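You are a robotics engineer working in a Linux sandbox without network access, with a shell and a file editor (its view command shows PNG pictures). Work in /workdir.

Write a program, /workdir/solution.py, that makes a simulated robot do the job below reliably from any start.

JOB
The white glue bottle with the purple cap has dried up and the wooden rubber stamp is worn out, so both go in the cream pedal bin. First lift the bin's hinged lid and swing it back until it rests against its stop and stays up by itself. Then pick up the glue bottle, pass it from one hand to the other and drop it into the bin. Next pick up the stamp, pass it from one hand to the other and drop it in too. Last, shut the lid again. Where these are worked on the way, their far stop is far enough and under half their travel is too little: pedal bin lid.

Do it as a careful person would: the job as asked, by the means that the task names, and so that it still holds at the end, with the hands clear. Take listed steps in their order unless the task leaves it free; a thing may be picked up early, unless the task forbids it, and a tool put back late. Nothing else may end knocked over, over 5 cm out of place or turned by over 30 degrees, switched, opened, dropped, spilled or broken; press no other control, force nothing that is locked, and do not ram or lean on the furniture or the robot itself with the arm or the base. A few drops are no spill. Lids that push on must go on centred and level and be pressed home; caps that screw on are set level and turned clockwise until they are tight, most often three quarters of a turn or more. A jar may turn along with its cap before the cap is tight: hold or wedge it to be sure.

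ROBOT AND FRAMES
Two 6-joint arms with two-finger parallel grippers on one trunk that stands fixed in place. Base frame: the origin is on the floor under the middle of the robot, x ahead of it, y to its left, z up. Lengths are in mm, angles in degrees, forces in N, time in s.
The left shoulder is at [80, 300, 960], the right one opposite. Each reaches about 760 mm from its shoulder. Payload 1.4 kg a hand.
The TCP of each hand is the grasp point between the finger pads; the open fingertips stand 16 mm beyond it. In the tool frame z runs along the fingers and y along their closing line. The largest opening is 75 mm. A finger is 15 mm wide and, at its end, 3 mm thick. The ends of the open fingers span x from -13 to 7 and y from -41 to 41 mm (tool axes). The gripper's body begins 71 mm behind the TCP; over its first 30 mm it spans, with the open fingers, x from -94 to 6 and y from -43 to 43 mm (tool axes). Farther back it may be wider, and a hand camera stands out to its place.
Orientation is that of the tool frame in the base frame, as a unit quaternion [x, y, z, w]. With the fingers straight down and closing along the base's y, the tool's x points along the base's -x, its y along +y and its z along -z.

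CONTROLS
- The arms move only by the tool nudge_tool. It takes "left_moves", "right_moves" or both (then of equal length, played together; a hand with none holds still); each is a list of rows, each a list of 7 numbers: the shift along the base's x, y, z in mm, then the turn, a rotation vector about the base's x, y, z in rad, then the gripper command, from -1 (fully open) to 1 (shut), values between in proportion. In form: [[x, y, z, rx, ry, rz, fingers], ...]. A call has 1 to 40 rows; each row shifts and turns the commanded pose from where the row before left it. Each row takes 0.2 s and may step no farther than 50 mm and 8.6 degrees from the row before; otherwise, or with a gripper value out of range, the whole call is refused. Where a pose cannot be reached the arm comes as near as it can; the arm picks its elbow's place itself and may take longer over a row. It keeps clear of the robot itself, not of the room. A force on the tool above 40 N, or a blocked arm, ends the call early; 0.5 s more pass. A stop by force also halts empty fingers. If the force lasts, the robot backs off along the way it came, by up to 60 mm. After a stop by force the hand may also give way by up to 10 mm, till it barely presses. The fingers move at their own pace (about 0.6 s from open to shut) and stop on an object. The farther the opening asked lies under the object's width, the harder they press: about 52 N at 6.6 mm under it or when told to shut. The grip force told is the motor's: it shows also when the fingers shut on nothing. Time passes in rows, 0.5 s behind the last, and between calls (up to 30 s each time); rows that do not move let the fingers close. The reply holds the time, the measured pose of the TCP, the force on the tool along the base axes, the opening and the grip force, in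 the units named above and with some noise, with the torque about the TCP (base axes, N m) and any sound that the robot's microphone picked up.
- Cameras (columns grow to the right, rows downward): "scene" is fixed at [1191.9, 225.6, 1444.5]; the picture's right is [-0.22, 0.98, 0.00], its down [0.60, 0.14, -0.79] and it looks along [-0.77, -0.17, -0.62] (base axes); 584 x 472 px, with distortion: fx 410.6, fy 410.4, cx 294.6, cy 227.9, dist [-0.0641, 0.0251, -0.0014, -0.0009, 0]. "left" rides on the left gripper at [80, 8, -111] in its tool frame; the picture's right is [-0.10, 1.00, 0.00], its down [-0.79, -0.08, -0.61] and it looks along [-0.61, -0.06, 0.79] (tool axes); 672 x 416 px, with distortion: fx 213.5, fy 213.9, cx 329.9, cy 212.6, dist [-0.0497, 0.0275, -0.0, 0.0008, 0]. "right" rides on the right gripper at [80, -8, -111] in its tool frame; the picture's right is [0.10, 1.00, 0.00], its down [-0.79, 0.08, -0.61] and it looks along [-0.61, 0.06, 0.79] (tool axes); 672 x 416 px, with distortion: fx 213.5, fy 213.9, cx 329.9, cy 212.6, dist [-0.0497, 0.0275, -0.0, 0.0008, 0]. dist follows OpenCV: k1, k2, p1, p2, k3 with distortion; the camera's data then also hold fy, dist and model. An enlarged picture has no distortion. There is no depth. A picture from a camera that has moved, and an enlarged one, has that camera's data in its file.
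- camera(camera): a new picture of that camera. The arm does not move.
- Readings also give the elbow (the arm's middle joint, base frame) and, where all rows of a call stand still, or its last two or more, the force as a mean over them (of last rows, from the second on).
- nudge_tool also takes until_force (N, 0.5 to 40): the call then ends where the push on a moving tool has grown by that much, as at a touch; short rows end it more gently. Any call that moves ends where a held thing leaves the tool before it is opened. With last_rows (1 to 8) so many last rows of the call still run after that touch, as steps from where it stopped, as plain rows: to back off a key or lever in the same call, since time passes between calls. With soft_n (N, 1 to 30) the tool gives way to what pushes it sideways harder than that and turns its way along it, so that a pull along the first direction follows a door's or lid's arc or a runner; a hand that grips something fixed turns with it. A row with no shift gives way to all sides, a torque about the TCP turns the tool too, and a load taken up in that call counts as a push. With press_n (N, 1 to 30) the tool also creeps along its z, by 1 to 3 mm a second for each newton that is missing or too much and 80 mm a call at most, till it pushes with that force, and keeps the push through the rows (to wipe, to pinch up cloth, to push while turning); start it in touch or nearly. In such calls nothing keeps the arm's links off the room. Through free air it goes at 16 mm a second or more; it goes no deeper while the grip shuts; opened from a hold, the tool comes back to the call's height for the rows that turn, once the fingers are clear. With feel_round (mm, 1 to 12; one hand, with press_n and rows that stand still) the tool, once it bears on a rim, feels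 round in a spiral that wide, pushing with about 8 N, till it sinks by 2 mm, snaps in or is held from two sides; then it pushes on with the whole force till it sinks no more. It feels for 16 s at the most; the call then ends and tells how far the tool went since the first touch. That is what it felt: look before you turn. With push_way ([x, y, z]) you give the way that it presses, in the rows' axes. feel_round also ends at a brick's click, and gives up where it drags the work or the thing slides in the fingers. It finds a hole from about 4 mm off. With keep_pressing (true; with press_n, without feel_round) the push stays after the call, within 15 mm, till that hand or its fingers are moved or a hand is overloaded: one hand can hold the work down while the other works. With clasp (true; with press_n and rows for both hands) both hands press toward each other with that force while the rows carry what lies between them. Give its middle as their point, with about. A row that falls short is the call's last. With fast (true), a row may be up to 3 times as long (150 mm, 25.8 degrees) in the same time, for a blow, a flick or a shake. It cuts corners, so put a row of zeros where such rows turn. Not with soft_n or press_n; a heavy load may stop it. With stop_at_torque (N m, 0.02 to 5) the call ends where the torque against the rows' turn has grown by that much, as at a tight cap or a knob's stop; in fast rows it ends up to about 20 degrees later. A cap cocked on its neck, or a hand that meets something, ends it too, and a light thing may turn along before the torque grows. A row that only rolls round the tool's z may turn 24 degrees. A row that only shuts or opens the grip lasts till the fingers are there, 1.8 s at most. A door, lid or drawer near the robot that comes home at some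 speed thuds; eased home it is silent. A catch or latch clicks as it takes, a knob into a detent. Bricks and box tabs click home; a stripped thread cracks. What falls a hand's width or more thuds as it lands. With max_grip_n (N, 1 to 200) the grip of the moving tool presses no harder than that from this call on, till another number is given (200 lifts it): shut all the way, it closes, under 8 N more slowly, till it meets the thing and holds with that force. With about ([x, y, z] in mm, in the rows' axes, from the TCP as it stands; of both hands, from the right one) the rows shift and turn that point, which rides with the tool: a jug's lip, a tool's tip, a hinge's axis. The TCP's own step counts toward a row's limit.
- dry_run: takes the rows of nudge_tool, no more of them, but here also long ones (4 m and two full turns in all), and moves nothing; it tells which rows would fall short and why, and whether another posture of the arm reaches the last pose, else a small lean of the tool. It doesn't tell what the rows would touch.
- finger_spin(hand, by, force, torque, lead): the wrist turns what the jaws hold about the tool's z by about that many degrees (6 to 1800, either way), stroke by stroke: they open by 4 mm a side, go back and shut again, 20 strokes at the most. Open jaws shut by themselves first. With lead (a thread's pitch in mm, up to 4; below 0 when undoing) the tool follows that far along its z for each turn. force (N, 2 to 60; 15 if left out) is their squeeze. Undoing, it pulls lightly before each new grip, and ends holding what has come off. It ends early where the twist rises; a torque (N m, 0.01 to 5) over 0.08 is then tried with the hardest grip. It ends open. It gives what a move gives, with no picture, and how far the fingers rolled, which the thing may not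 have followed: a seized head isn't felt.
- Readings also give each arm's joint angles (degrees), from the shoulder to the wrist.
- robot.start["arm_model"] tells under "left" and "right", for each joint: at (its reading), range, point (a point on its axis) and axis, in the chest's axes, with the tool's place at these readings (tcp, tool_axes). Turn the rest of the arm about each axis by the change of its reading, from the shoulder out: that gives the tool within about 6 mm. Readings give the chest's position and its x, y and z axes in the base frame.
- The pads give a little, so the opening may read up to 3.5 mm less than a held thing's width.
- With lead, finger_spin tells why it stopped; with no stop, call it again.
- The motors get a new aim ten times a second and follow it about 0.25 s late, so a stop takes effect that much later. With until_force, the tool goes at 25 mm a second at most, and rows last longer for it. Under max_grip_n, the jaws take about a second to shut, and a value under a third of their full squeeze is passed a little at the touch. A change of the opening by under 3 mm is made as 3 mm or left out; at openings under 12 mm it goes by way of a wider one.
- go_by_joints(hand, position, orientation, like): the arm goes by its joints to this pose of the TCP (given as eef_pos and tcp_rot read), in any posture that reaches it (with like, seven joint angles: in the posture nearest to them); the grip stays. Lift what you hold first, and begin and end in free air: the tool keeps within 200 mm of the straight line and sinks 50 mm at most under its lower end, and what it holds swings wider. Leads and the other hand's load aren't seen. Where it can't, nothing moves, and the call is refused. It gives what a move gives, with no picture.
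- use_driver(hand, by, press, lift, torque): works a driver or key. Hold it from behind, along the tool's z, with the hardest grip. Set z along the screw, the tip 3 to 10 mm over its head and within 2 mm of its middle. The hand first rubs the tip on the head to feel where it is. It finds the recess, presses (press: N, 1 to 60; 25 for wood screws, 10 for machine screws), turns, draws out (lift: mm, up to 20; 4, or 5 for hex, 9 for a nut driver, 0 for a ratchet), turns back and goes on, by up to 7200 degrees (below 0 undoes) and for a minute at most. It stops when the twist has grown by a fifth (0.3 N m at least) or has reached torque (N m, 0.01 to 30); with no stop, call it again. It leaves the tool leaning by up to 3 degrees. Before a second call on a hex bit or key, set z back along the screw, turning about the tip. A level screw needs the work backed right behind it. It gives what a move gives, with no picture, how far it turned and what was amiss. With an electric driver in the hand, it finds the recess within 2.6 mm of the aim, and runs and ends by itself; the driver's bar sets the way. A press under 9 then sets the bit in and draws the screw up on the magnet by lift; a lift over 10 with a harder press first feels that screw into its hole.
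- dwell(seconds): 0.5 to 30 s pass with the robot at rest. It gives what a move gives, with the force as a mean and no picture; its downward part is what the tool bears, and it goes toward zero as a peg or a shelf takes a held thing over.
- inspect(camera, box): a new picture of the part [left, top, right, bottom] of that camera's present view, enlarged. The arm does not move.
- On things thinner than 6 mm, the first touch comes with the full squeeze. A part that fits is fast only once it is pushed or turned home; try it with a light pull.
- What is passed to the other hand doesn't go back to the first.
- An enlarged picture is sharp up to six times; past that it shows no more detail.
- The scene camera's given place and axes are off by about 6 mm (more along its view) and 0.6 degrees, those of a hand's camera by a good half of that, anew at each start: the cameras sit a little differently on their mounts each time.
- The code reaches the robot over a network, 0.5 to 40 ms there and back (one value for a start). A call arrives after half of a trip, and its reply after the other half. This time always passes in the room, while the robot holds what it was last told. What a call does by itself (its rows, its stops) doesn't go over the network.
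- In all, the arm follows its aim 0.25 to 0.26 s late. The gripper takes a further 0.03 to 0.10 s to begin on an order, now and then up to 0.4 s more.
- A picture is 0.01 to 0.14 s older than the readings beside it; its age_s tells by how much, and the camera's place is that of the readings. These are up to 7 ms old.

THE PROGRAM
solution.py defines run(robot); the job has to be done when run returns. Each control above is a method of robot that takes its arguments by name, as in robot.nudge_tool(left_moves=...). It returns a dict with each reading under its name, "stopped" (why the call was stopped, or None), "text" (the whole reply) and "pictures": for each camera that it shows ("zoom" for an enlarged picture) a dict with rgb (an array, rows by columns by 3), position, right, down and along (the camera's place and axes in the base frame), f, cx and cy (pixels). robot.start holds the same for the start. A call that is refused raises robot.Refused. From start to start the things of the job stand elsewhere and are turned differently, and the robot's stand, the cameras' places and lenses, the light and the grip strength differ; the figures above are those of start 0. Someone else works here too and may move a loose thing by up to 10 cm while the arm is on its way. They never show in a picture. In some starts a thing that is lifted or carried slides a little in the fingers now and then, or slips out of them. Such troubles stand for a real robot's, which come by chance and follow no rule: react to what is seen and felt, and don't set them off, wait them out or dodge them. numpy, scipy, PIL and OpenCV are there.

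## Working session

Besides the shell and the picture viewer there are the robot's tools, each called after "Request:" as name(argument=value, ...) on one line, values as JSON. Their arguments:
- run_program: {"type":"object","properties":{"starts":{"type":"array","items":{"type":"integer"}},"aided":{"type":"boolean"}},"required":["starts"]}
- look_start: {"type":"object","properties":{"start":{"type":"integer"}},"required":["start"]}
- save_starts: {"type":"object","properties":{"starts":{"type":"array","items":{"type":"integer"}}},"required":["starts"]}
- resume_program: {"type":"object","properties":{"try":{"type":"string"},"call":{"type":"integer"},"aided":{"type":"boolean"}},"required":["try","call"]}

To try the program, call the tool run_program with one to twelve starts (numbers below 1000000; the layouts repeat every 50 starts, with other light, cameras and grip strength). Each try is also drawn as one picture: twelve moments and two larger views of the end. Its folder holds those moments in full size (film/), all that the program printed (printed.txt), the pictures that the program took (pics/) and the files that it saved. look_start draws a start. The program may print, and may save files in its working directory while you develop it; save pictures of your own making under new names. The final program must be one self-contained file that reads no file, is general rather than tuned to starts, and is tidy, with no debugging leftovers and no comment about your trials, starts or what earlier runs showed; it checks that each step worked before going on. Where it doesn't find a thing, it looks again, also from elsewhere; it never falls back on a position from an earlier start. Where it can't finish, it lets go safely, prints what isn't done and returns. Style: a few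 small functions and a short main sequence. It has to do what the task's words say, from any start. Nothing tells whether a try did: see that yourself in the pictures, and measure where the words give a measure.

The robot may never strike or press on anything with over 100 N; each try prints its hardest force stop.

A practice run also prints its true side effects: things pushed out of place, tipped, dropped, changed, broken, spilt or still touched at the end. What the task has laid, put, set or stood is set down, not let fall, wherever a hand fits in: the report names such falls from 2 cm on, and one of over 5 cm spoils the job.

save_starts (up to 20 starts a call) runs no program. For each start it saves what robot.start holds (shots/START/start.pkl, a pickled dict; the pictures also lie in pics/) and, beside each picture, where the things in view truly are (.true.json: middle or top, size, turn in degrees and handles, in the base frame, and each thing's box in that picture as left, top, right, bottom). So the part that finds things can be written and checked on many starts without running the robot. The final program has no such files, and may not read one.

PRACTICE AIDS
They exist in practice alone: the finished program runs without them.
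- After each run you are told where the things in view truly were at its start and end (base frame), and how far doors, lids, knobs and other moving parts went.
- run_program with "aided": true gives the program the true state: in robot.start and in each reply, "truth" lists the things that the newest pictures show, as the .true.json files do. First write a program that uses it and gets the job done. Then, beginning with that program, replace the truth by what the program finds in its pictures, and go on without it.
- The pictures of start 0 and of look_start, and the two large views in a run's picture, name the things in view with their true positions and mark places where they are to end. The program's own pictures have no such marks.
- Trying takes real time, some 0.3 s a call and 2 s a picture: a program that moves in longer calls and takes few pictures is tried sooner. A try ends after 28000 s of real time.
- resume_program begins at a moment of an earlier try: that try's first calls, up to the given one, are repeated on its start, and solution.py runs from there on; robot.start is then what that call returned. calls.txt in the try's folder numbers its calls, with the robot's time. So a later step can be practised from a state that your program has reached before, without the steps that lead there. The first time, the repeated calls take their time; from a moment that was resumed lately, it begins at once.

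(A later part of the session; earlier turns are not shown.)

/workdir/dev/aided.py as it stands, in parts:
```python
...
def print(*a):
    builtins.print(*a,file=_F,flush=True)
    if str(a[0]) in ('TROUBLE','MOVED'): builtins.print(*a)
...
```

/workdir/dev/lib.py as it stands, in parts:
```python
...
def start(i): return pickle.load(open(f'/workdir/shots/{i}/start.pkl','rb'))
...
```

Request:
run_program(starts=[53,54,57,58,59,60,61,62,64,65,66,18], aided=true)

```text
start 53: the program ran to its end; ended at 298 s after 197 calls; force stops 0; side effects: none; picture: runs/010_start53/film.png
truly, at the start (base frame, mm): pedal bin lid middle [540.0, 221.0, 803.0], turned to -0.0 degrees (shut 0.0, open 94.0); glue bottle middle [525.0, -37.0, 802.0], turned 149.0 degrees; rubber stamp middle [630.0, -339.0, 754.0], turned 106.0 degrees; top chest drawer middle [531.0, -269.0, 608.0], slid to 0.0 (shut 0.0, open 290.0); glue jar lid middle [670.0, -210.0, 767.0], turned -90.0 degrees; glue jar middle [670.0, -210.0, 742.0], turned -90.0 degrees; pedal bin middle [540.0, 220.0, 612.0], turned 180.0 degrees; second chest drawer middle [531.0, -269.0, 465.0], slid to 0.0 (shut 0.0, open 290.0); pedal middle [540.0, 370.0, 479.0], turned to -0.0 degrees (shut 0.0, open 6.0)
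truly, at the end (base frame, mm): pedal bin lid middle [539.0, 222.0, 803.0], turned to -0.0 degrees (shut 0.0, open 94.0); glue jar lid middle [670.0, -210.0, 767.0], turned -90.0 degrees
truly, parts that move: pedal bin lid turns from 0 (shut) to 94 (open) degrees: -0 at the start, -0 to 94 on the way, -0 at the end; top chest drawer slides from 0 (shut) to 290 (open) mm: 0 at the start, 0 to 0 on the way, 0 at the end; second chest drawer slides from 0 (shut) to 290 (open) mm: 0 at the start, 0 to 0 on the way, 0 at the end; pedal turns from 0 (shut) to 6 (open) degrees: -0 at the start, -0 to -0 on the way, -0 at the end
Trouble: the right hand stays 26 mm from its goal.
The glue bottle and the stamp are in the bin and its lid is shut.

start 54: the program ran to its end; ended at 240 s after 147 calls; force stops 0; side effects: none; picture: runs/010_start54/film.png
truly, at the start (base frame, mm): pedal bin lid middle [490.0, 171.0, 803.0], turned to -0.0 degrees (shut 0.0, open 94.0); glue bottle middle [560.0, -119.0, 802.0], turned -149.0 degrees; rubber stamp middle [367.0, -442.0, 754.0], turned 160.0 degrees; glue jar lid middle [620.0, -260.0, 767.0], turned -90.0 degrees; glue jar middle [620.0, -260.0, 742.0], turned -90.0 degrees; top chest drawer middle [481.0, -319.0, 608.0], slid to 0.0 (shut 0.0, open 290.0); pedal bin middle [490.0, 170.0, 612.0], turned 180.0 degrees; pedal middle [490.0, 320.0, 479.0], turned to -0.0 degrees (shut 0.0, open 6.0); second chest drawer middle [481.0, -319.0, 465.0], slid to 0.0 (shut 0.0, open 290.0)
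truly, at the end (base frame, mm): pedal bin lid middle [493.0, 172.0, 803.0], turned to -0.0 degrees (shut 0.0, open 94.0); glue jar lid middle [620.0, -260.0, 767.0], turned -90.0 degrees; glue jar middle [620.0, -260.0, 742.0], turned -90.0 degrees
truly, parts that move: pedal bin lid turns from 0 (shut) to 94 (open) degrees: -0 at the start, -0 to 94 on the way, -0 at the end; top chest drawer slides from 0 (shut) to 290 (open) mm: 0 at the start, 0 to 0 on the way, 0 at the end; pedal turns from 0 (shut) to 6 (open) degrees: -0 at the start, -0 to -0 on the way, -0 at the end; second chest drawer slides from 0 (shut) to 290 (open) mm: 0 at the start, 0 to 0 on the way, 0 at the end
The glue bottle and the stamp are in the bin and its lid is shut.

start 57: the program ran to its end; ended at 228 s after 142 calls; force stops 0; side effects: none; picture: runs/010_start57/film.png
truly, at the start (base frame, mm): pedal bin lid middle [540.0, 221.0, 803.0], turned to -0.0 degrees (shut 0.0, open 94.0); glue bottle middle [539.0, -228.0, 802.0], turned 110.0 degrees; rubber stamp middle [519.0, -380.0, 754.0], turned -64.0 degrees; top chest drawer middle [531.0, -269.0, 608.0], slid to 0.0 (shut 0.0, open 290.0); glue jar lid middle [670.0, -210.0, 767.0], turned -90.0 degrees; glue jar middle [670.0, -210.0, 742.0], turned -90.0 degrees; pedal bin middle [540.0, 220.0, 612.0], turned 180.0 degrees; pedal middle [540.0, 370.0, 479.0], turned to -0.0 degrees (shut 0.0, open 6.0); second chest drawer middle [531.0, -269.0, 465.0], slid to 0.0 (shut 0.0, open 290.0)
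truly, at the end (base frame, mm): pedal bin lid middle [542.0, 222.0, 803.0], turned to -0.0 degrees (shut 0.0, open 94.0); glue jar lid middle [670.0, -210.0, 767.0], turned -90.0 degrees
truly, parts that move: pedal bin lid turns from 0 (shut) to 94 (open) degrees: -0 at the start, -0 to 94 on the way, -0 at the end; top chest drawer slides from 0 (shut) to 290 (open) mm: 0 at the start, 0 to 0 on the way, 0 at the end; pedal turns from 0 (shut) to 6 (open) degrees: -0 at the start, -0 to -0 on the way, -0 at the end; second chest drawer slides from 0 (shut) to 290 (open) mm: 0 at the start, 0 to 0 on the way, 0 at the end
The glue bottle and the stamp are in the bin and its lid is shut.

start 58: the program ran to its end; ended at 257 s after 158 calls; force stops 0; side effects: none; picture: runs/010_start58/film.png
truly, at the start (base frame, mm): pedal bin lid middle [540.0, 271.0, 803.0], turned to -0.0 degrees (shut 0.0, open 94.0); glue bottle middle [514.0, -82.0, 802.0], turned 43.0 degrees; rubber stamp middle [458.0, -207.0, 754.0], turned 31.0 degrees; top chest drawer middle [531.0, -219.0, 608.0], slid to 0.0 (shut 0.0, open 290.0); glue jar lid middle [670.0, -160.0, 767.0], turned -90.0 degrees; glue jar middle [670.0, -160.0, 742.0], turned -90.0 degrees; pedal bin middle [540.0, 270.0, 612.0], turned 180.0 degrees; second chest drawer middle [531.0, -219.0, 465.0], slid to 0.0 (shut 0.0, open 290.0); pedal middle [540.0, 420.0, 479.0], turned to -0.0 degrees (shut 0.0, open 6.0)
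truly, at the end (base frame, mm): pedal bin lid middle [541.0, 270.0, 803.0], turned to -0.0 degrees (shut 0.0, open 94.0); glue jar lid middle [670.0, -160.0, 767.0], turned -90.0 degrees
truly, parts that move: pedal bin lid turns from 0 (shut) to 94 (open) degrees: -0 at the start, -0 to 94 on the way, -0 at the end; top chest drawer slides from 0 (shut) to 290 (open) mm: 0 at the start, 0 to 0 on the way, 0 at the end; second chest drawer slides from 0 (shut) to 290 (open) mm: 0 at the start, 0 to 0 on the way, 0 at the end; pedal turns from 0 (shut) to 6 (open) degrees: -0 at the start, -0 to -0 on the way, -0 at the end
The glue bottle and the stamp are in the bin and its lid is shut.

start 59: the program ran to its end; ended at 259 s after 164 calls; force stops 0; side effects: none; picture: runs/010_start59/film.png
truly, at the start (base frame, mm): pedal bin lid middle [540.0, 221.0, 803.0], turned to -0.0 degrees (shut 0.0, open 94.0); glue bottle middle [626.0, -82.0, 802.0], turned -149.0 degrees; rubber stamp middle [426.0, -146.0, 754.0], turned -69.0 degrees; top chest drawer middle [531.0, -269.0, 608.0], slid to 0.0 (shut 0.0, open 290.0); glue jar lid middle [670.0, -210.0, 767.0], turned -90.0 degrees; glue jar middle [670.0, -210.0, 742.0], turned -90.0 degrees; pedal bin middle [540.0, 220.0, 612.0], turned 180.0 degrees; pedal middle [540.0, 370.0, 479.0], turned to -0.0 degrees (shut 0.0, open 6.0); second chest drawer middle [531.0, -269.0, 465.0], slid to 0.0 (shut 0.0, open 290.0)
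truly, at the end (base frame, mm): pedal bin lid middle [542.0, 223.0, 803.0], turned to -0.0 degrees (shut 0.0, open 94.0); glue jar lid middle [670.0, -210.0, 767.0], turned -90.0 degrees
truly, parts that move: pedal bin lid turns from 0 (shut) to 94 (open) degrees: -0 at the start, -0 to 94 on the way, -0 at the end; top chest drawer slides from 0 (shut) to 290 (open) mm: 0 at the start, 0 to 0 on the way, 0 at the end; pedal turns from 0 (shut) to 6 (open) degrees: -0 at the start, -0 to -0 on the way, -0 at the end; second chest drawer slides from 0 (shut) to 290 (open) mm: 0 at the start, 0 to 0 on the way, 0 at the end
The glue bottle and the stamp are in the bin and its lid is shut.

start 60: the program ran to its end; ended at 253 s after 155 calls; force stops 0; side effects: none; picture: runs/010_start60/film.png
truly, at the start (base frame, mm): pedal bin lid middle [490.0, 271.0, 803.0], turned to -0.0 degrees (shut 0.0, open 94.0); glue bottle middle [396.0, -4.0, 802.0], turned -139.0 degrees; rubber stamp middle [361.0, -116.0, 754.0], turned 69.0 degrees; glue jar lid middle [620.0, -160.0, 767.0], turned -90.0 degrees; top chest drawer middle [481.0, -219.0, 608.0], slid to 0.0 (shut 0.0, open 290.0); glue jar middle [620.0, -160.0, 742.0], turned -90.0 degrees; pedal bin middle [490.0, 270.0, 612.0], turned 180.0 degrees; pedal middle [490.0, 420.0, 479.0], turned to -0.0 degrees (shut 0.0, open 6.0); second chest drawer middle [481.0, -219.0, 465.0], slid to 0.0 (shut 0.0, open 290.0)
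truly, at the end (base frame, mm): pedal bin lid middle [490.0, 269.0, 803.0], turned to -0.0 degrees (shut 0.0, open 94.0); glue jar lid middle [620.0, -160.0, 767.0], turned -90.0 degrees; glue jar middle [620.0, -160.0, 742.0], turned -90.0 degrees
truly, parts that move: pedal bin lid turns from 0 (shut) to 94 (open) degrees: -0 at the start, -0 to 94 on the way, -0 at the end; top chest drawer slides from 0 (shut) to 290 (open) mm: 0 at the start, 0 to 0 on the way, 0 at the end; pedal turns from 0 (shut) to 6 (open) degrees: -0 at the start, -0 to -0 on the way, -0 at the end; second chest drawer slides from 0 (shut) to 290 (open) mm: 0 at the start, 0 to 0 on the way, 0 at the end
The glue bottle and the stamp are in the bin and its lid is shut.

start 61: the program ran to its end; ended at 230 s after 141 calls; force stops 0; side effects: none; picture: runs/010_start61/film.png
truly, at the start (base frame, mm): pedal bin lid middle [540.0, 171.0, 803.0], turned to -0.0 degrees (shut 0.0, open 94.0); glue bottle middle [580.0, -109.0, 802.0], turned -50.0 degrees; rubber stamp middle [587.0, -358.0, 754.0], turned -145.0 degrees; glue jar lid middle [670.0, -260.0, 767.0], turned -90.0 degrees; top chest drawer middle [531.0, -319.0, 608.0], slid to 0.0 (shut 0.0, open 290.0); glue jar middle [670.0, -260.0, 742.0], turned -90.0 degrees; pedal bin middle [540.0, 170.0, 612.0], turned 180.0 degrees; pedal middle [540.0, 320.0, 479.0], turned to -0.0 degrees (shut 0.0, open 6.0); second chest drawer middle [531.0, -319.0, 465.0], slid to 0.0 (shut 0.0, open 290.0)
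truly, at the end (base frame, mm): pedal bin lid middle [539.0, 170.0, 803.0], turned to -0.0 degrees (shut 0.0, open 94.0); glue jar lid middle [670.0, -260.0, 767.0], turned -90.0 degrees; glue jar middle [670.0, -260.0, 742.0], turned -90.0 degrees
truly, parts that move: pedal bin lid turns from 0 (shut) to 94 (open) degrees: -0 at the start, -0 to 94 on the way, -0 at the end; top chest drawer slides from 0 (shut) to 290 (open) mm: 0 at the start, 0 to 0 on the way, 0 at the end; pedal turns from 0 (shut) to 6 (open) degrees: -0 at the start, -0 to -0 on the way, -0 at the end; second chest drawer slides from 0 (shut) to 290 (open) mm: 0 at the start, 0 to 0 on the way, 0 at the end
The glue bottle and the stamp are in the bin and its lid is shut.

start 62: the program ran to its end; ended at 249 s after 154 calls; force stops 0; side effects: none; picture: runs/010_start62/film.png
truly, at the start (base frame, mm): pedal bin lid middle [490.0, 171.0, 803.0], turned to -0.0 degrees (shut 0.0, open 94.0); glue bottle middle [454.0, -168.0, 802.0], turned 170.0 degrees; rubber stamp middle [478.0, -395.0, 754.0], turned 66.0 degrees; glue jar lid middle [620.0, -260.0, 767.0], turned -90.0 degrees; glue jar middle [620.0, -260.0, 742.0], turned -90.0 degrees; top chest drawer middle [481.0, -319.0, 608.0], slid to 0.0 (shut 0.0, open 290.0); pedal bin middle [490.0, 170.0, 612.0], turned 180.0 degrees; pedal middle [490.0, 320.0, 479.0], turned to -0.0 degrees (shut 0.0, open 6.0); second chest drawer middle [481.0, -319.0, 465.0], slid to 0.0 (shut 0.0, open 290.0)
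truly, at the end (base frame, mm): pedal bin lid middle [492.0, 173.0, 803.0], turned to -0.0 degrees (shut 0.0, open 94.0); glue jar lid middle [620.0, -260.0, 767.0], turned -90.0 degrees; glue jar middle [620.0, -260.0, 742.0], turned -90.0 degrees
truly, parts that move: pedal bin lid turns from 0 (shut) to 94 (open) degrees: -0 at the start, -0 to 94 on the way, -0 at the end; top chest drawer slides from 0 (shut) to 290 (open) mm: 0 at the start, 0 to 0 on the way, 0 at the end; pedal turns from 0 (shut) to 6 (open) degrees: -0 at the start, -0 to -0 on the way, -0 at the end; second chest drawer slides from 0 (shut) to 290 (open) mm: 0 at the start, 0 to 0 on the way, 0 at the end
The glue bottle and the stamp are in the bin and its lid is shut.

start 64: the program ran to its end; ended at 244 s after 153 calls; force stops 0; side effects: none; picture: runs/010_start64/film.png
truly, at the start (base frame, mm): pedal bin lid middle [490.0, 221.0, 803.0], turned to -0.0 degrees (shut 0.0, open 94.0); glue bottle middle [397.0, -215.0, 802.0], turned 162.0 degrees; rubber stamp middle [518.0, -196.0, 754.0], turned -65.0 degrees; glue jar lid middle [620.0, -210.0, 767.0], turned -90.0 degrees; glue jar middle [620.0, -210.0, 742.0], turned -90.0 degrees; top chest drawer middle [481.0, -269.0, 608.0], slid to 0.0 (shut 0.0, open 290.0); pedal bin middle [490.0, 220.0, 612.0], turned 180.0 degrees; pedal middle [490.0, 370.0, 479.0], turned to -0.0 degrees (shut 0.0, open 6.0); second chest drawer middle [481.0, -269.0, 465.0], slid to 0.0 (shut 0.0, open 290.0)
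truly, at the end (base frame, mm): pedal bin lid middle [493.0, 222.0, 803.0], turned to -0.0 degrees (shut 0.0, open 94.0); glue jar lid middle [620.0, -210.0, 767.0], turned -90.0 degrees; glue jar middle [620.0, -210.0, 742.0], turned -90.0 degrees
truly, parts that move: pedal bin lid turns from 0 (shut) to 94 (open) degrees: -0 at the start, -0 to 94 on the way, -0 at the end; top chest drawer slides from 0 (shut) to 290 (open) mm: 0 at the start, 0 to 0 on the way, 0 at the end; pedal turns from 0 (shut) to 6 (open) degrees: -0 at the start, -0 to -0 on the way, -0 at the end; second chest drawer slides from 0 (shut) to 290 (open) mm: 0 at the start, 0 to 0 on the way, 0 at the end
The glue bottle and the stamp are in the bin and its lid is shut.

start 65: the program ran to its end; ended at 248 s after 154 calls; force stops 0; side effects: none; picture: runs/010_start65/film.png
truly, at the start (base frame, mm): pedal bin lid middle [540.0, 221.0, 803.0], turned to -0.0 degrees (shut 0.0, open 94.0); glue bottle middle [414.0, -214.0, 802.0], turned -26.0 degrees; rubber stamp middle [501.0, -181.0, 754.0], turned -128.0 degrees; top chest drawer middle [531.0, -269.0, 608.0], slid to 0.0 (shut 0.0, open 290.0); glue jar lid middle [670.0, -210.0, 767.0], turned -90.0 degrees; glue jar middle [670.0, -210.0, 742.0], turned -90.0 degrees; pedal bin middle [540.0, 220.0, 612.0], turned 180.0 degrees; pedal middle [540.0, 370.0, 479.0], turned to -0.0 degrees (shut 0.0, open 6.0); second chest drawer middle [531.0, -269.0, 465.0], slid to 0.0 (shut 0.0, open 290.0)
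truly, at the end (base frame, mm): pedal bin lid middle [539.0, 218.0, 803.0], turned to -0.0 degrees (shut 0.0, open 94.0); glue jar lid middle [670.0, -210.0, 767.0], turned -90.0 degrees; glue jar middle [670.0, -210.0, 742.0], turned -90.0 degrees
truly, parts that move: pedal bin lid turns from 0 (shut) to 94 (open) degrees: -0 at the start, -0 to 94 on the way, -0 at the end; top chest drawer slides from 0 (shut) to 290 (open) mm: 0 at the start, 0 to 0 on the way, 0 at the end; pedal turns from 0 (shut) to 6 (open) degrees: -0 at the start, -0 to -0 on the way, -0 at the end; second chest drawer slides from 0 (shut) to 290 (open) mm: 0 at the start, 0 to 0 on the way, 0 at the end
The glue bottle and the stamp are in the bin and its lid is shut.

start 66: the program ran to its end; ended at 255 s after 156 calls; force stops 0; side effects: none; picture: runs/010_start66/film.png
truly, at the start (base frame, mm): pedal bin lid middle [490.0, 221.0, 803.0], turned to -0.0 degrees (shut 0.0, open 94.0); glue bottle middle [550.0, -85.0, 802.0], turned 94.0 degrees; rubber stamp middle [536.0, -163.0, 754.0], turned 163.0 degrees; glue jar lid middle [620.0, -210.0, 767.0], turned -90.0 degrees; glue jar middle [620.0, -210.0, 742.0], turned -90.0 degrees; top chest drawer middle [481.0, -269.0, 608.0], slid to 0.0 (shut 0.0, open 290.0); pedal bin middle [490.0, 220.0, 612.0], turned 180.0 degrees; pedal middle [490.0, 370.0, 479.0], turned to -0.0 degrees (shut 0.0, open 6.0); second chest drawer middle [481.0, -269.0, 465.0], slid to 0.0 (shut 0.0, open 290.0)
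truly, at the end (base frame, mm): pedal bin lid middle [490.0, 221.0, 803.0], turned to -0.0 degrees (shut 0.0, open 94.0); glue jar lid middle [620.0, -210.0, 767.0], turned -90.0 degrees; glue jar middle [620.0, -210.0, 742.0], turned -90.0 degrees
truly, parts that move: pedal bin lid turns from 0 (shut) to 94 (open) degrees: -0 at the start, -0 to 94 on the way, -0 at the end; top chest drawer slides from 0 (shut) to 290 (open) mm: 0 at the start, 0 to 0 on the way, 0 at the end; pedal turns from 0 (shut) to 6 (open) degrees: -0 at the start, -0 to -0 on the way, -0 at the end; second chest drawer slides from 0 (shut) to 290 (open) mm: 0 at the start, 0 to 0 on the way, 0 at the end
The glue bottle and the stamp are in the bin and its lid is shut.

start 18: the program ran to its end; ended at 263 s after 175 calls; force stops 0; side effects: none; picture: runs/010_start18/film.png
truly, at the start (base frame, mm): pedal bin lid middle [490.0, 221.0, 803.0], turned to -0.0 degrees (shut 0.0, open 94.0); glue bottle middle [538.0, -141.0, 802.0], turned -41.0 degrees; rubber stamp middle [485.0, -314.0, 754.0], turned 93.0 degrees; glue jar lid middle [620.0, -210.0, 767.0], turned -90.0 degrees; glue jar middle [620.0, -210.0, 742.0], turned -90.0 degrees; top chest drawer middle [481.0, -269.0, 608.0], slid to 0.0 (shut 0.0, open 290.0); pedal bin middle [490.0, 220.0, 612.0], turned 180.0 degrees; pedal middle [490.0, 370.0, 479.0], turned to -0.0 degrees (shut 0.0, open 6.0); second chest drawer middle [481.0, -269.0, 465.0], slid to 0.0 (shut 0.0, open 290.0)
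truly, at the end (base frame, mm): pedal bin lid middle [492.0, 222.0, 803.0], turned to -0.0 degrees (shut 0.0, open 94.0); glue jar lid middle [620.0, -210.0, 767.0], turned -90.0 degrees; glue jar middle [620.0, -210.0, 742.0], turned -90.0 degrees
truly, parts that move: pedal bin lid turns from 0 (shut) to 94 (open) degrees: -0 at the start, -0 to 94 on the way, -0 at the end; top chest drawer slides from 0 (shut) to 290 (open) mm: 0 at the start, 0 to 0 on the way, 0 at the end; pedal turns from 0 (shut) to 6 (open) degrees: -0 at the start, -0 to -0 on the way, -0 at the end; second chest drawer slides from 0 (shut) to 290 (open) mm: 0 at the start, 0 to 0 on the way, 0 at the end
The glue bottle and the stamp are in the bin and its lid is shut.
```

```bash
cd /workdir/dev && python3 st.py '010*' | cut -c1-250
```

```text
010/18 turn_lid 97 | 25 left 9 t 40.9 [461.6, 68.4, 1064.4] F [-0.5, 1.2, 0.5] gap 12.0 74.9 0.1 ["left hand out of reach, approached as far as the arm can: row 1 (row 1: the arm can't take"]
010/53 pick_up right stamp | 114 right 5 t 169.4 [629.0, -336.0, 771.6] F [0.6, -0.5, 0.3] gap 0.0 62.2 0.1 ["right hand out of reach, approached as far as the arm can: row 5 (row 5: the arm can't tak"]
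010/53 pick_up right stamp | 116 right 1 t 170.8 [626.2, -336.3, 765.5] F [0.8, 0.3, -0.4] gap 0.0 62.2 0.2 ["right hand out of reach, approached as far as the arm can: row 1 (row 1: the arm can't tak"]
010/53 pick_up right stamp | 118 right 1 t 172.3 [626.6, -336.2, 765.5] F [4.2, -0.3, -2.0] gap 0.0 62.2 0.1 ["right hand out of reach, approached as far as the arm can: row 1 (row 1: the arm can't tak"]
010/53 pick_up right stamp | 120 right 6 t 174.0 [628.2, -335.3, 778.0] F [-1.6, 0.0, 0.6] gap 0.0 62.2 0.1 ["right hand out of reach, approached as far as the arm can: row 2 (row 2: the arm can't tak"]
010/53 pick_up right stamp | TROUBLE the right hand stays 26 mm from its goal
010/53 pick_up right stamp | 150 right 6 t 210.9 [627.9, -336.4, 793.6] F [-5.1, -0.7, 0.3] gap 54.8 29.0 53.2 ["right hand out of reach, approached as far as the arm can: row 4 (row 4: the arm can't tak"]
010/53 turn_lid -3 | 191 left 21 t 287.8 [523.3, 360.8, 782.3] F [-3.9, 0.2, 5.9] gap 10.5 55.0 11.6 ['heard: thud']
010/54 pick_up right glue bottle | 59 right 6 t 80.9 [567.1, -126.5, 857.3] F [1.5, 1.0, -0.4] gap 55.4 29.4 51.9 ["right hand out of reach, approached as far as the arm can: row 3 (row 3: the arm can't tak"]
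010/54 turn_lid -3 | 143 left 2 t 233.0 [475.1, 318.8, 785.1] F [-2.5, -0.4, 2.1] gap 54.5 55.0 0.0 ["left hand out of reach, approached as far as the arm can: row 1 (row 1: the arm can't take"]
010/57 turn_lid 97 | 24 left 9 t 38.3 [517.9, 68.1, 1064.9] F [0.2, 0.5, -0.9] gap 12.2 74.9 0.1 ["left hand out of reach, approached as far as the arm can: row 1 (row 1: the arm can't take"]
010/58 turn_lid 97 | 30 left 9 t 46.7 [514.3, 114.8, 1073.6] F [0.0, -0.4, -0.3] gap 12.1 75.0 0.2 ["left hand out of reach, approached as far as the arm can: row 1 (row 1: the arm can't take"]
010/59 turn_lid 97 | 25 left 9 t 41.3 [511.1, 63.8, 1077.5] F [0.2, -0.3, -0.6] gap 12.2 75.0 0.0 ["left hand out of reach, approached as far as the arm can: row 1 (row 1: the arm can't take"]
010/59 pick_up right glue bottle | 61 right 6 t 85.8 [624.1, -87.5, 824.4] F [6.5, 4.1, -1.9] gap 54.7 58.9 0.1 ['right hand out of reach, approached as far as the arm can: row 5 (row 5: the arm is stretc']
010/59 pick_up right glue bottle | 62 right 6 t 86.9 [630.2, -85.3, 839.0] F [3.4, 1.8, -1.7] gap 54.7 58.9 0.0 ['right hand out of reach, approached as far as the arm can: row 3 (row 3: the arm is stretc']
010/59 pick_up right glue bottle | 63 right 1 t 87.6 [639.4, -82.0, 864.3] F [-4.0, -0.7, 2.3] gap 54.7 58.9 0.0 ['right hand out of reach, approached as far as the arm can: row 1 (row 1: the arm is stretc']
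010/59 pick_up right glue bottle | 64 right 5 t 88.8 [629.7, -87.0, 843.0] F [1.1, 0.7, 0.0] gap 54.7 58.9 0.1 ['right hand out of reach, approached as far as the arm can: row 3 (row 3: the arm is stretc']
010/59 pick_up right glue bottle | 65 right 1 t 89.5 [629.7, -86.9, 843.0] F [1.3, 0.2, -0.1] gap 54.7 58.9 0.0 ['right hand out of reach, approached as far as the arm can: row 1 (row 1: the arm is stretc']
010/59 pick_up right glue bottle | 66 right 1 t 90.2 [636.4, -84.7, 855.7] F [-4.3, -2.2, 1.9] gap 54.7 58.9 0.0 ['right hand out of reach, approached as far as the arm can: row 1 (row 1: the arm is stretc']
010/59 pick_up right glue bottle | 67 right 1 t 91.0 [630.9, -87.0, 844.6] F [-5.0, -1.8, 1.8] gap 54.7 58.9 0.0 ['right hand out of reach, approached as far as the arm can: row 1 (row 1: the arm is stretc']
010/59 pick_up right glue bottle | 69 right 6 t 93.5 [624.5, -89.7, 849.2] F [-2.8, -1.6, -0.4] gap 54.7 27.3 59.5 ['right hand out of reach, approached as far as the arm can: row 3 (row 3: the arm is stretc']
010/59 turn_lid -3 | 160 left 2 t 252.5 [517.9, 376.9, 792.2] F [-2.2, -1.7, 2.6] gap 54.9 54.5 0.1 ["left hand out of reach, approached as far as the arm can: row 1 (row 1: the arm can't take"]
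010/62 turn_lid -3 | 150 left 2 t 241.2 [475.3, 322.9, 782.9] F [-0.9, 0.1, 0.5] gap 54.8 54.8 0.0 ["left hand out of reach, approached as far as the arm can: row 1 (row 1: the arm can't take"]
010/64 turn_lid 97 | 27 left 9 t 41.5 [464.3, 66.5, 1068.0] F [0.2, 0.4, 0.1] gap 12.2 74.9 0.1 ["left hand out of reach, approached as far as the arm can: row 1 (row 1: the arm can't take"]
WRONG (0.72, '010/65:20') FOUND scene glue bottle [ 405.6 -215.3  802.5] tilt 0 err [-8.4 -1.3  0.5] 19 0
WRONG (0.72, '010/65:27') FOUND scene glue bottle [ 405.2 -216.1  802.5] tilt 0 err [-8.8 -2.1  0.5] 16 0
close_in left 20 lid 48 med 0.65 0.6@010/54:14 0.62@010/59:14 0.62@010/60:14
close_in left 55 glue bottle 24 med 0.55 0.41@010/66:44 0.42@010/66:46 0.43@010/61:35
close_in left 55 stamp 24 med 0.65 0.59@010/66:71 0.61@010/64:65 0.62@010/57:56
close_in right 10 glue bottle 24 med 0.76 0.68@010/60:41 0.7@010/59:42 0.71@010/54:32
close_in right 10 stamp 26 med 0.57 0.48@010/59:69 0.5@010/57:52 0.5@010/59:71
drop_in_bin glue bottle 12 med 0.61 0.42@010/62:42 0.52@010/64:46 0.55@010/61:37
drop_in_bin stamp 12 med 0.58 0.48@010/59:79 0.49@010/60:74 0.53@010/57:60
find right glue bottle 12 med 0.76 0.66@010/60:37 0.72@010/54:28 0.73@010/64:34
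find right stamp 15 med 0.58 0.46@010/59:64 0.52@010/57:45 0.52@010/64:54
find scene glue bottle 28 med 0.73 0.5@010/58:22 0.5@010/58:32 0.5@010/59:21
find scene glue jar 62 med 0.69 0.51@010/18:61 0.51@010/18:72 0.52@010/18:26
find scene stamp 44 med 0.56 0.47@010/53:8 0.48@010/53:23 0.48@010/53:49
find_bin scene 37 med 0.67 0.61@010/59:16 0.61@010/64:18 0.61@010/65:18
find_bin scene lid 13 med 0.52 0.47@010/64:18 0.49@010/59:16 0.5@010/53:18
look_in_hand right 24 med 0.69 0.47@010/59:73 0.48@010/64:63 0.49@010/57:54
neg right stamp 12 med -0.25 -0.54@010/62:56 -0.45@010/59:66 -0.42@010/57:47
neg scene glue bottle 24 med -0.3 -0.49@010/58:33 -0.49@010/59:20 -0.49@010/59:29
neg scene glue jar 12 med -0.22 -0.51@010/18:27 -0.51@010/18:39 -0.51@010/18:70
neg scene stamp 142 med -0.22 -0.54@010/58:59 -0.54@010/60:57 -0.53@010/64:28
bin 0 24 mean [-5  0  0  0] sd [5 6 1 0] max [16 15  2  0]
bin 1 13 mean [-6 -2  1 -1] sd [5 3 1 0] max [13  7  2  1]
close_in left 20 lid 0 24 mean [0 0 0 1 0 0] sd [3 2 1 1 1 1] max [6 5 2 2 3 2]
close_in left 20 lid 1 24 mean [-1 -2  4 -1  1  0] sd [7 9 8 3 2 1] max [11 22 20  5  4  4]
close_in left 55 glue bottle 0 12 mean [ 0 -2  2  0 -1  0] sd [2 5 4 1 1 2] max [ 5 13 10  1  4  4]
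close_in left 55 glue bottle 1 12 mean [  1 -11  14  -3  -1  -1] sd [13  8 14  3  3  4] max [25 31 46  8  7  7]
close_in left 55 stamp 0 12 mean [-1 -1  0  0  0  0] sd [2 3 1 1 0 1] max [5 6 2 2 1 1]
close_in left 55 stamp 1 12 mean [-1 -4  8 -5 -2 -1] sd [ 6  7 15  3  2  2] max [11 15 36  9  7  5]
close_in right 10 glue bottle 0 12 mean [ 4 -1 -3  0  1  1] sd [4 2 2 0 1 2] max [13  4  6  0  2  6]
close_in right 10 glue bottle 1 12 mean [-1  0 -2  0  0  1] sd [2 0 4 2 2 2] max [4 1 7 3 4 4]
close_in right 10 stamp 0 13 mean [2 0 0 0 0 0] sd [2 2 1 0 1 1] max [5 5 2 1 2 1]
close_in right 10 stamp 1 13 mean [1 0 0 0 2 0] sd [1 0 3 2 2 2] max [3 1 8 3 5 7]
drop_in_bin glue bottle  12 mean [ 8 -3  1 -1  0  4] sd [9 6 5 1 3 4] max [23 12 10  2  4 12]
drop_in_bin stamp  12 mean [ 8 -3  0  0  0  2] sd [10  6  3  2  2  4] max [26 13  6  2  4  6]
find right glue bottle 12 mean [-1  1  0 -2] sd [3 4 0 4] max [6 7 0 8]
find right stamp 15 mean [-2  1  0  0] sd [3 6 0 3] max [ 7 14  0  7]
find scene glue bottle 28 mean [-5 -2  0  0] sd [9 7 0 6] max [26 21  0 19]
find scene stamp 44 mean [-5 -3  0  0] sd [9 7 0 1] max [21 18  0  3]
look_in_hand right  24 mean [-1  0  1  0  0  0] sd [3 1 2 1 1 2] max [8 2 7 2 3 5]
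tab in tool 24 mean [-5  0 25] sd [5 6 9] max [12 12 39]
```

```bash
cd /workdir/runs && sed -n 112,121p 010_start53/calls.txt | cut -c1-300; grep -n -A22 "hover_over right stamp" 010_start53/dbg.txt | cut -c1-170 | head -60; python3 -c "
import pickle
s=pickle.load(open('/workdir/shots/0/start.pkl','rb'));print(s['arm_model']['right']['range'])
L=pickle.load(open('/workdir/runs/010_start53/log.pkl','rb'))
for e in L:
    if 'close_in right' in e['tag'] and e['cam']=='right': print(e['now']['right_eef_pos'],e['now']['right_joint angles'])
for r in ('59','54'):
  L=pickle.load(open('/workdir/runs/010_start%s/log.pkl'%r,'rb'))
  for e in L:
    if 'close_in right' in e['tag'] and e['cam']=='right': print(r,e['now']['right_eef_pos'],e['now']['right_joint angles'])
"
```

```text
112 166.7 s camera
113 166.7 s inspect
114 169.4 s nudge_tool
115 170.1 s nudge_tool
116 170.8 s nudge_tool
117 171.6 s nudge_tool
118 172.3 s nudge_tool
119 173.1 s nudge_tool
120 174.0 s nudge_tool
121 175.6 s nudge_tool
138:   hover_over right stamp
139-      102 right 14 t 158.0 [600.2, -351.9, 851.1] F [-10.4, 1.5, -0.6] gap 0.0 55.2 0.0  
140-    find scene stamp
141-FIT 52 find scene stamp 0.56 57/72 [-0.9 10.5  1.1] [-0.5  0.3  0.3] 0.9
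142-FOUND scene stamp [ 614.9 -348.9  754. ] tilt 0 err [-15.1  -9.9   0. ] -1 0
143-    find scene glue jar
144-FIT 53 find scene glue jar 0.74 6/24 [-4.2  1.4 -1.3] [ 0.2  0.2 -3.8] 0.8
145-FOUND scene glue jar [ 656.7 -223.   742. ] tilt 0 err [-13.3 -13.    0. ] -4 0
146-    find right stamp
147-FIT 55 find right stamp 0.57 21/72 [-1.1  0.3  0.1] [-1.9  2.4  2.2] 1.0
148-FOUND right stamp [ 624.8 -339.1  754. ] tilt 0 err [-5.2 -0.1  0. ] 1 0
149-      108 right 2 t 163.1 [601.4, -351.8, 851.5] F [-6.2, 0.5, -0.3] gap 0.0 62.2 0.0  
150-   close_in right 10 stamp
151-FIT 57 close_in right 10 stamp 0.57 0/1 [ 1.3  0.6 -1.7] [-2.5  3.2 -0.2] 1.2
152-      111 right 9 t 166.6 [619.9, -338.2, 784.6] F [-4.2, -1.0, 1.5] gap 0.0 62.2 0.0  
153-FIT 59 close_in right 10 stamp 0.57 0/1 [ 4.9  2.2 -0.2] [-0.3  0.3  0.3] 1.1
154-      114 right 5 t 169.4 [629.0, -336.0, 771.6] F [0.6, -0.5, 0.3] gap 0.0 62.2 0.1  ["right hand out of reach, approached as far as the arm can: row 5 (row 5: the a
155-      115 right 1 t 170.1 [626.2, -336.3, 765.5] F [1.2, 0.3, -0.8] gap 0.0 62.2 0.2  
156-      116 right 1 t 170.8 [626.2, -336.3, 765.5] F [0.8, 0.3, -0.4] gap 0.0 62.2 0.2  ["right hand out of reach, approached as far as the arm can: row 1 (row 1: the a
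157-      117 right 1 t 171.6 [626.7, -336.3, 765.7] F [4.4, -1.0, -2.3] gap 0.0 62.2 0.0  
158-      118 right 1 t 172.3 [626.6, -336.2, 765.5] F [4.2, -0.3, -2.0] gap 0.0 62.2 0.1  ["right hand out of reach, approached as far as the arm can: row 1 (row 1: the 
159-      119 right 1 t 173.1 [641.7, -336.6, 796.5] F [-2.7, 0.0, 3.3] gap 0.0 62.2 0.1  
160-      120 right 6 t 174.0 [628.2, -335.3, 778.0] F [-1.6, 0.0, 0.6] gap 0.0 62.2 0.1  ["right hand out of reach, approached as far as the arm can: row 2 (row 2: the a
--
185:   hover_over right stamp
186-      136 right 14 t 198.2 [595.7, -354.1, 851.4] F [-10.4, 1.0, -1.8] gap 54.8 62.2 0.1  
187-    find scene stamp
188-FIT 69 find scene stamp 0.56 57/72 [-0.9  9.9  1. ] [-0.6  0.3  0.2] 1.0
189-FOUND scene stamp [ 614.8 -348.8  754. ] tilt 0 err [-15.2  -9.8   0. ] -1 0
190-    find scene glue jar
191-FIT 70 find scene glue jar 0.74 4/24 [-4.2  0.1 -1.8] [0.1 0.2 1. ] 0.8
192-FOUND scene glue jar [ 656.6 -223.6  742. ] tilt 0 err [-13.4 -13.6   0. ] -29 0
193-    find right stamp
194-FIT 72 find right stamp 0.58 21/72 [ 1.3  0.2 -2.8] [-2.6  4.   2.4] 1.0
195-FOUND right stamp [ 627.1 -338.4  754. ] tilt 0 err [-2.9  0.6  0. ] 1 0
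196-      142 right 2 t 203.4 [595.9, -353.9, 851.5] F [-7.0, 1.1, 0.9] gap 54.8 62.2 0.1  
197-   close_in right 10 stamp
198-FIT 74 close_in right 10 stamp 0.57 0/1 [-0.1 -0.  -3.1] [-2.2  3.7  0. ] 1.0
199-      145 right 9 t 206.9 [626.6, -339.8, 781.5] F [7.5, -0.5, -0.9] gap 54.8 62.2 0.1  
200-FIT 76 close_in right 10 stamp 0.57 0/1 [4.2 1.9 2.1] [-0.4 -0.7 -0.1] 0.8
201-      148 right 1 t 208.5 [630.8, -337.3, 773.2] F [2.8, -0.9, 1.3] gap 54.8 62.2 0.1  
202-TRUEINTOOL stamp [ 7.2 -0.8 17.9]
203-      149 right 2 t 209.6 [628.1, -336.6, 767.4] F [-7.4, 0.9, 0.7] gap 54.8 29.0 52.8  
204-      150 right 6 t 210.9 [627.9, -336.4, 793.6] F [-5.1, -0.7, 0.3] gap 54.8 29.0 53.2  ["right hand out of reach, approached as far as the arm can: row 4 (row 4: th
205-  pass_over stamp
206-   look_in_hand right
207-FIT 78 look_in_hand right 0.55 12/25 [3.7 0.3 7.3] [ 0.6 -1.4  0.2] 0.8
[[-148.0, 173.0], [-88.0, 118.0], [0.0, 0.0], [2.0, 175.0], [-88.0, 88.0], [2.0, 178.0], [-118.0, 118.0]]
[497.2, -44.5, 935.3] [31.2, 48.6, 0.0, 45.7, 67.2, 99.7, 27.0]
[519.3, -38.5, 863.7] [31.2, 57.6, 0.0, 45.2, 60.1, 101.7, 26.9]
[601.4, -351.8, 851.5] [-5.6, 59.1, 0.0, 45.5, 54.4, 87.9, -5.8]
[619.9, -338.2, 784.6] [-3.3, 72.8, 0.0, 33.7, 54.4, 90.7, -4.8]
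[595.9, -353.9, 851.5] [-6.0, 57.4, 0.0, 48.7, 53.1, 87.7, -5.6]
[626.6, -339.8, 781.5] [-3.5, 76.5, 0.0, 26.9, 57.0, 90.4, -4.8]
59 [591.3, -81.6, 930.2] [24.4, 48.6, 0.0, 51.8, 44.1, 101.0, 15.3]
59 [617.4, -82.2, 858.7] [22.5, 62.9, 0.0, 39.8, 45.3, 97.4, 12.7]
59 [397.8, -141.1, 846.9] [26.2, 20.6, 0.0, 111.2, 29.8, 98.3, 23.4]
59 [417.6, -146.5, 783.8] [23.2, 34.0, 0.0, 106.7, 25.0, 95.3, 20.9]
54 [550.3, -122.7, 935.6] [20.5, 51.8, 0.0, 40.1, 67.0, 95.5, 13.7]
54 [553.0, -123.7, 864.8] [20.2, 57.2, 0.0, 45.4, 60.3, 95.4, 14.2]
54 [357.3, -438.3, 848.0] [-26.4, 11.4, 0.0, 123.2, 26.8, 81.0, -24.4]
54 [359.1, -437.3, 784.5] [-25.4, 24.3, 0.0, 122.5, 20.0, 82.3, -24.5]
```

```bash
cd /workdir/runs && for s in 53 54 59 60; do grep -A7 "turn_lid 7" 010_start$s/dbg.txt | cut -c1-150; done; grep -h -A2 "turn_lid 7$" 0{09,10}*/dbg.txt | grep LID | cut -d' ' -f2 | tr '\n' ' '; echo;  grep -h -A2 "turn_lid 87$" 0{09,10}*/dbg.txt | grep LID | cut -d' ' -f2 | tr '\n' ' '; echo;  grep -h -A2 "turn_lid 97$" 0{09,10}*/dbg.txt | grep LID | cut -d' ' -f2,6 | tr '\n' ';'; echo;  grep -h -A2 "turn_lid -3$" 0{09,10}*/dbg.txt | grep LID | cut -d' ' -f2,6 | tr '\n' ';'; cat /workdir/dev/t6.py
```

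```text
   turn_lid 7
      190 left 29 t 283.0 [522.6, 357.3, 827.2] F [-0.1, -0.3, -0.5] gap 8.5 55.0 16.0  
LID 9.7 [539.0, 221.0, 612.0] 0
   turn_lid -3
      191 left 21 t 287.8 [523.3, 360.8, 782.3] F [-3.9, 0.2, 5.9] gap 10.5 55.0 11.6  ['heard: thud']
LID -0.0 [539.0, 221.0, 612.0] 0
      192 left 9 t 290.2 [523.7, 365.9, 770.0] F [-0.6, 0.6, 2.2] gap 42.0 55.0 0.0  
   withdraw left
   turn_lid 7
      140 left 29 t 223.9 [467.9, 311.7, 830.7] F [-5.7, 2.0, 3.9] gap 9.2 55.0 17.6  
LID 7.1 [491.0, 170.0, 612.0] 0
   turn_lid -3
      141 left 22 t 229.3 [471.3, 316.6, 795.4] F [-5.9, 2.2, 10.3] gap 10.6 55.0 14.0  
LID -0.0 [493.0, 171.0, 612.0] 0
      142 left 9 t 231.7 [474.6, 318.0, 782.4] F [-1.6, 1.6, 3.8] gap 42.8 55.0 1.9  
   withdraw left
   turn_lid 7
      157 left 30 t 242.9 [506.0, 364.1, 846.1] F [-4.7, -1.3, 1.4] gap 8.4 54.5 18.4  
LID 8.4 [541.0, 220.0, 612.0] 0
   turn_lid -3
      158 left 27 t 248.8 [508.7, 370.4, 802.4] F [-5.6, 0.5, 9.1] gap 9.8 54.5 14.0  
LID -0.0 [542.0, 222.0, 612.0] 0
      159 left 9 t 251.2 [517.8, 376.5, 789.6] F [0.0, 1.0, 5.1] gap 41.3 54.5 2.1  
   withdraw left
   turn_lid 7
      148 left 29 t 236.1 [470.7, 407.6, 830.0] F [-1.0, -1.2, 0.4] gap 8.4 54.7 18.1  
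LID 9.1 [490.0, 268.0, 612.0] 0
   turn_lid -3
      149 left 22 t 241.0 [471.2, 411.2, 786.6] F [-5.1, -2.7, 7.0] gap 10.4 54.7 15.0  
LID -0.0 [490.0, 268.0, 612.0] 0
      150 left 9 t 243.6 [474.1, 416.7, 773.8] F [-0.7, 0.3, 2.6] gap 42.6 54.7 0.4  
   withdraw left
8.2 9.3 8.5 8.1 8.7 7.5 8.0 9.7 7.1 7.3 9.7 8.4 9.1 8.2 9.7 8.8 9.1 6.8 
86.1 90.5 86.0 86.6 86.2 86.7 85.6 89.3 85.5 86.4 85.8 85.7 85.8 84.7 86.7 86.7 85.9 86.0 86.8 85.7 
94.0 0;94.0 0;94.0 0;94.0 0;94.0 0;94.0 0;94.0 0;94.0 0;94.0 0;94.0 0;94.0 0;94.0 0;94.0 0;94.0 0;94.0 0;94.0 0;94.0 0;94.0 0;94.0 0;94.0 0;
-0.0 0;-0.0 0;-0.0 0;-0.0 0;-0.0 0;-0.0 0;-0.0 0;-0.0 0;-0.0 0;-0.0 0;-0.0 0;-0.0 0;-0.0 0;-0.0 0;-0.0 0;-0.0 0;-0.0 0;-0.0 0;from lib import *
import time,sys
exec(open('a_geom.py').read()+open('b_move.py').read())
class Fake:
    def __init__(s,st): s.start=st; s.r=dict(st,stopped=None); s.n=0
    def nudge_tool(s,**k):
        n,rows=list(k.items())[0]; h=n[:-6]; r=s.r=dict(s.r)
        for row in rows:
            assert norm(row[:3])<50 and norm(row[3:6])<np.radians(8.6)
            r[h+'_eef_pos']=np.add(r[h+'_eef_pos'],row[:3]); r[h+'_tcp_rot']=(Rot.from_rotvec(row[3:6])*Rot.from_quat(r[h+'_tcp_rot'])).as_quat()
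            r[h+'_finger_gap']=max(30,(1-row[6])*37.5); s.n+=1
        return r
def hd(T): z=T[:3,2]; return np.array([np.degrees(np.arctan2(z[1],z[0])),np.degrees(np.arcsin(-z[2]))]).round()
for i in map(int,sys.argv[1:]):
    T=truth(i); room=Room(); f=Fake(start(i)); a=Arms(f,room); t0=time.time()
    room.bin=pose([*T['pedal bin']['centre'][:2],RIM])
    for th,n in ((BOTTLE,'glue bottle'),(STAMP,'rubber stamp'),(JAR,'glue jar')): room.things[th]=pose([*T[n]['centre'][:2],TOP],T[n]['yaw']*Z)
    for h in OTHER: a.follow(h,[REST[h]])
    print(i,end=' ');(i,'lid slack',posture('left',room.bin@at_tab(np.arange(0,95,2)),20)[0].min().round())
    room.lid_angle=94
    for th in (BOTTLE,STAMP):
      try:
        at=room.things[th]; g,o=head_grasp(a,'right',th),th.head_width+30; a.go('right',hover(at@g)); m=a.margin('right',at@g,o,th)
        a.follow('right',[at@g]); a.grip('right',0); a.loads['right']=(th,inv(g)); del room.things[th]; a.follow('right',[moved(at@g,35*Z)])
        gi,gr=meeting(a); n0=f.n; a.go('right',gi); n1=f.n; H=gi@inv(g); a.go('left',back(H@gr,80)); a.follow('left',[H@gr]); a.grip('left',0); a.grip('right',o)
        mm=ball_gap(a.body('left',H@gr)[1],a.body('right',gi)[1])
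        a.follow('right',[back(gi,70)]); a.loads['left']=(th,inv(gr)); a.go('right',REST['right'])
        d=over_bin(a); n2=f.n; a.go('left',moved(d,135*Z)); n3=f.n; a.follow('left',[d]); a.grip('left',75); a.follow('left',[moved(d,135*Z)]); a.go('left',REST['left'])
        print('  pick',hd(at@g),m.round(),'meet',origin(H).round(),'in',room.inside_top(place(H,th.head/2*Z)).round(),'tilt',np.degrees(np.arccos(H[2,2])).round(),hd(gi),hd(H@gr),hd(gr)[1],'gap',mm.round(),'drop',(origin(d)-origin(room.bin)).round(),hd(d),'rows',n1-n0,n3-n2,round(time.time()-t0))
      except Trouble as e: print('  ',e); break
```

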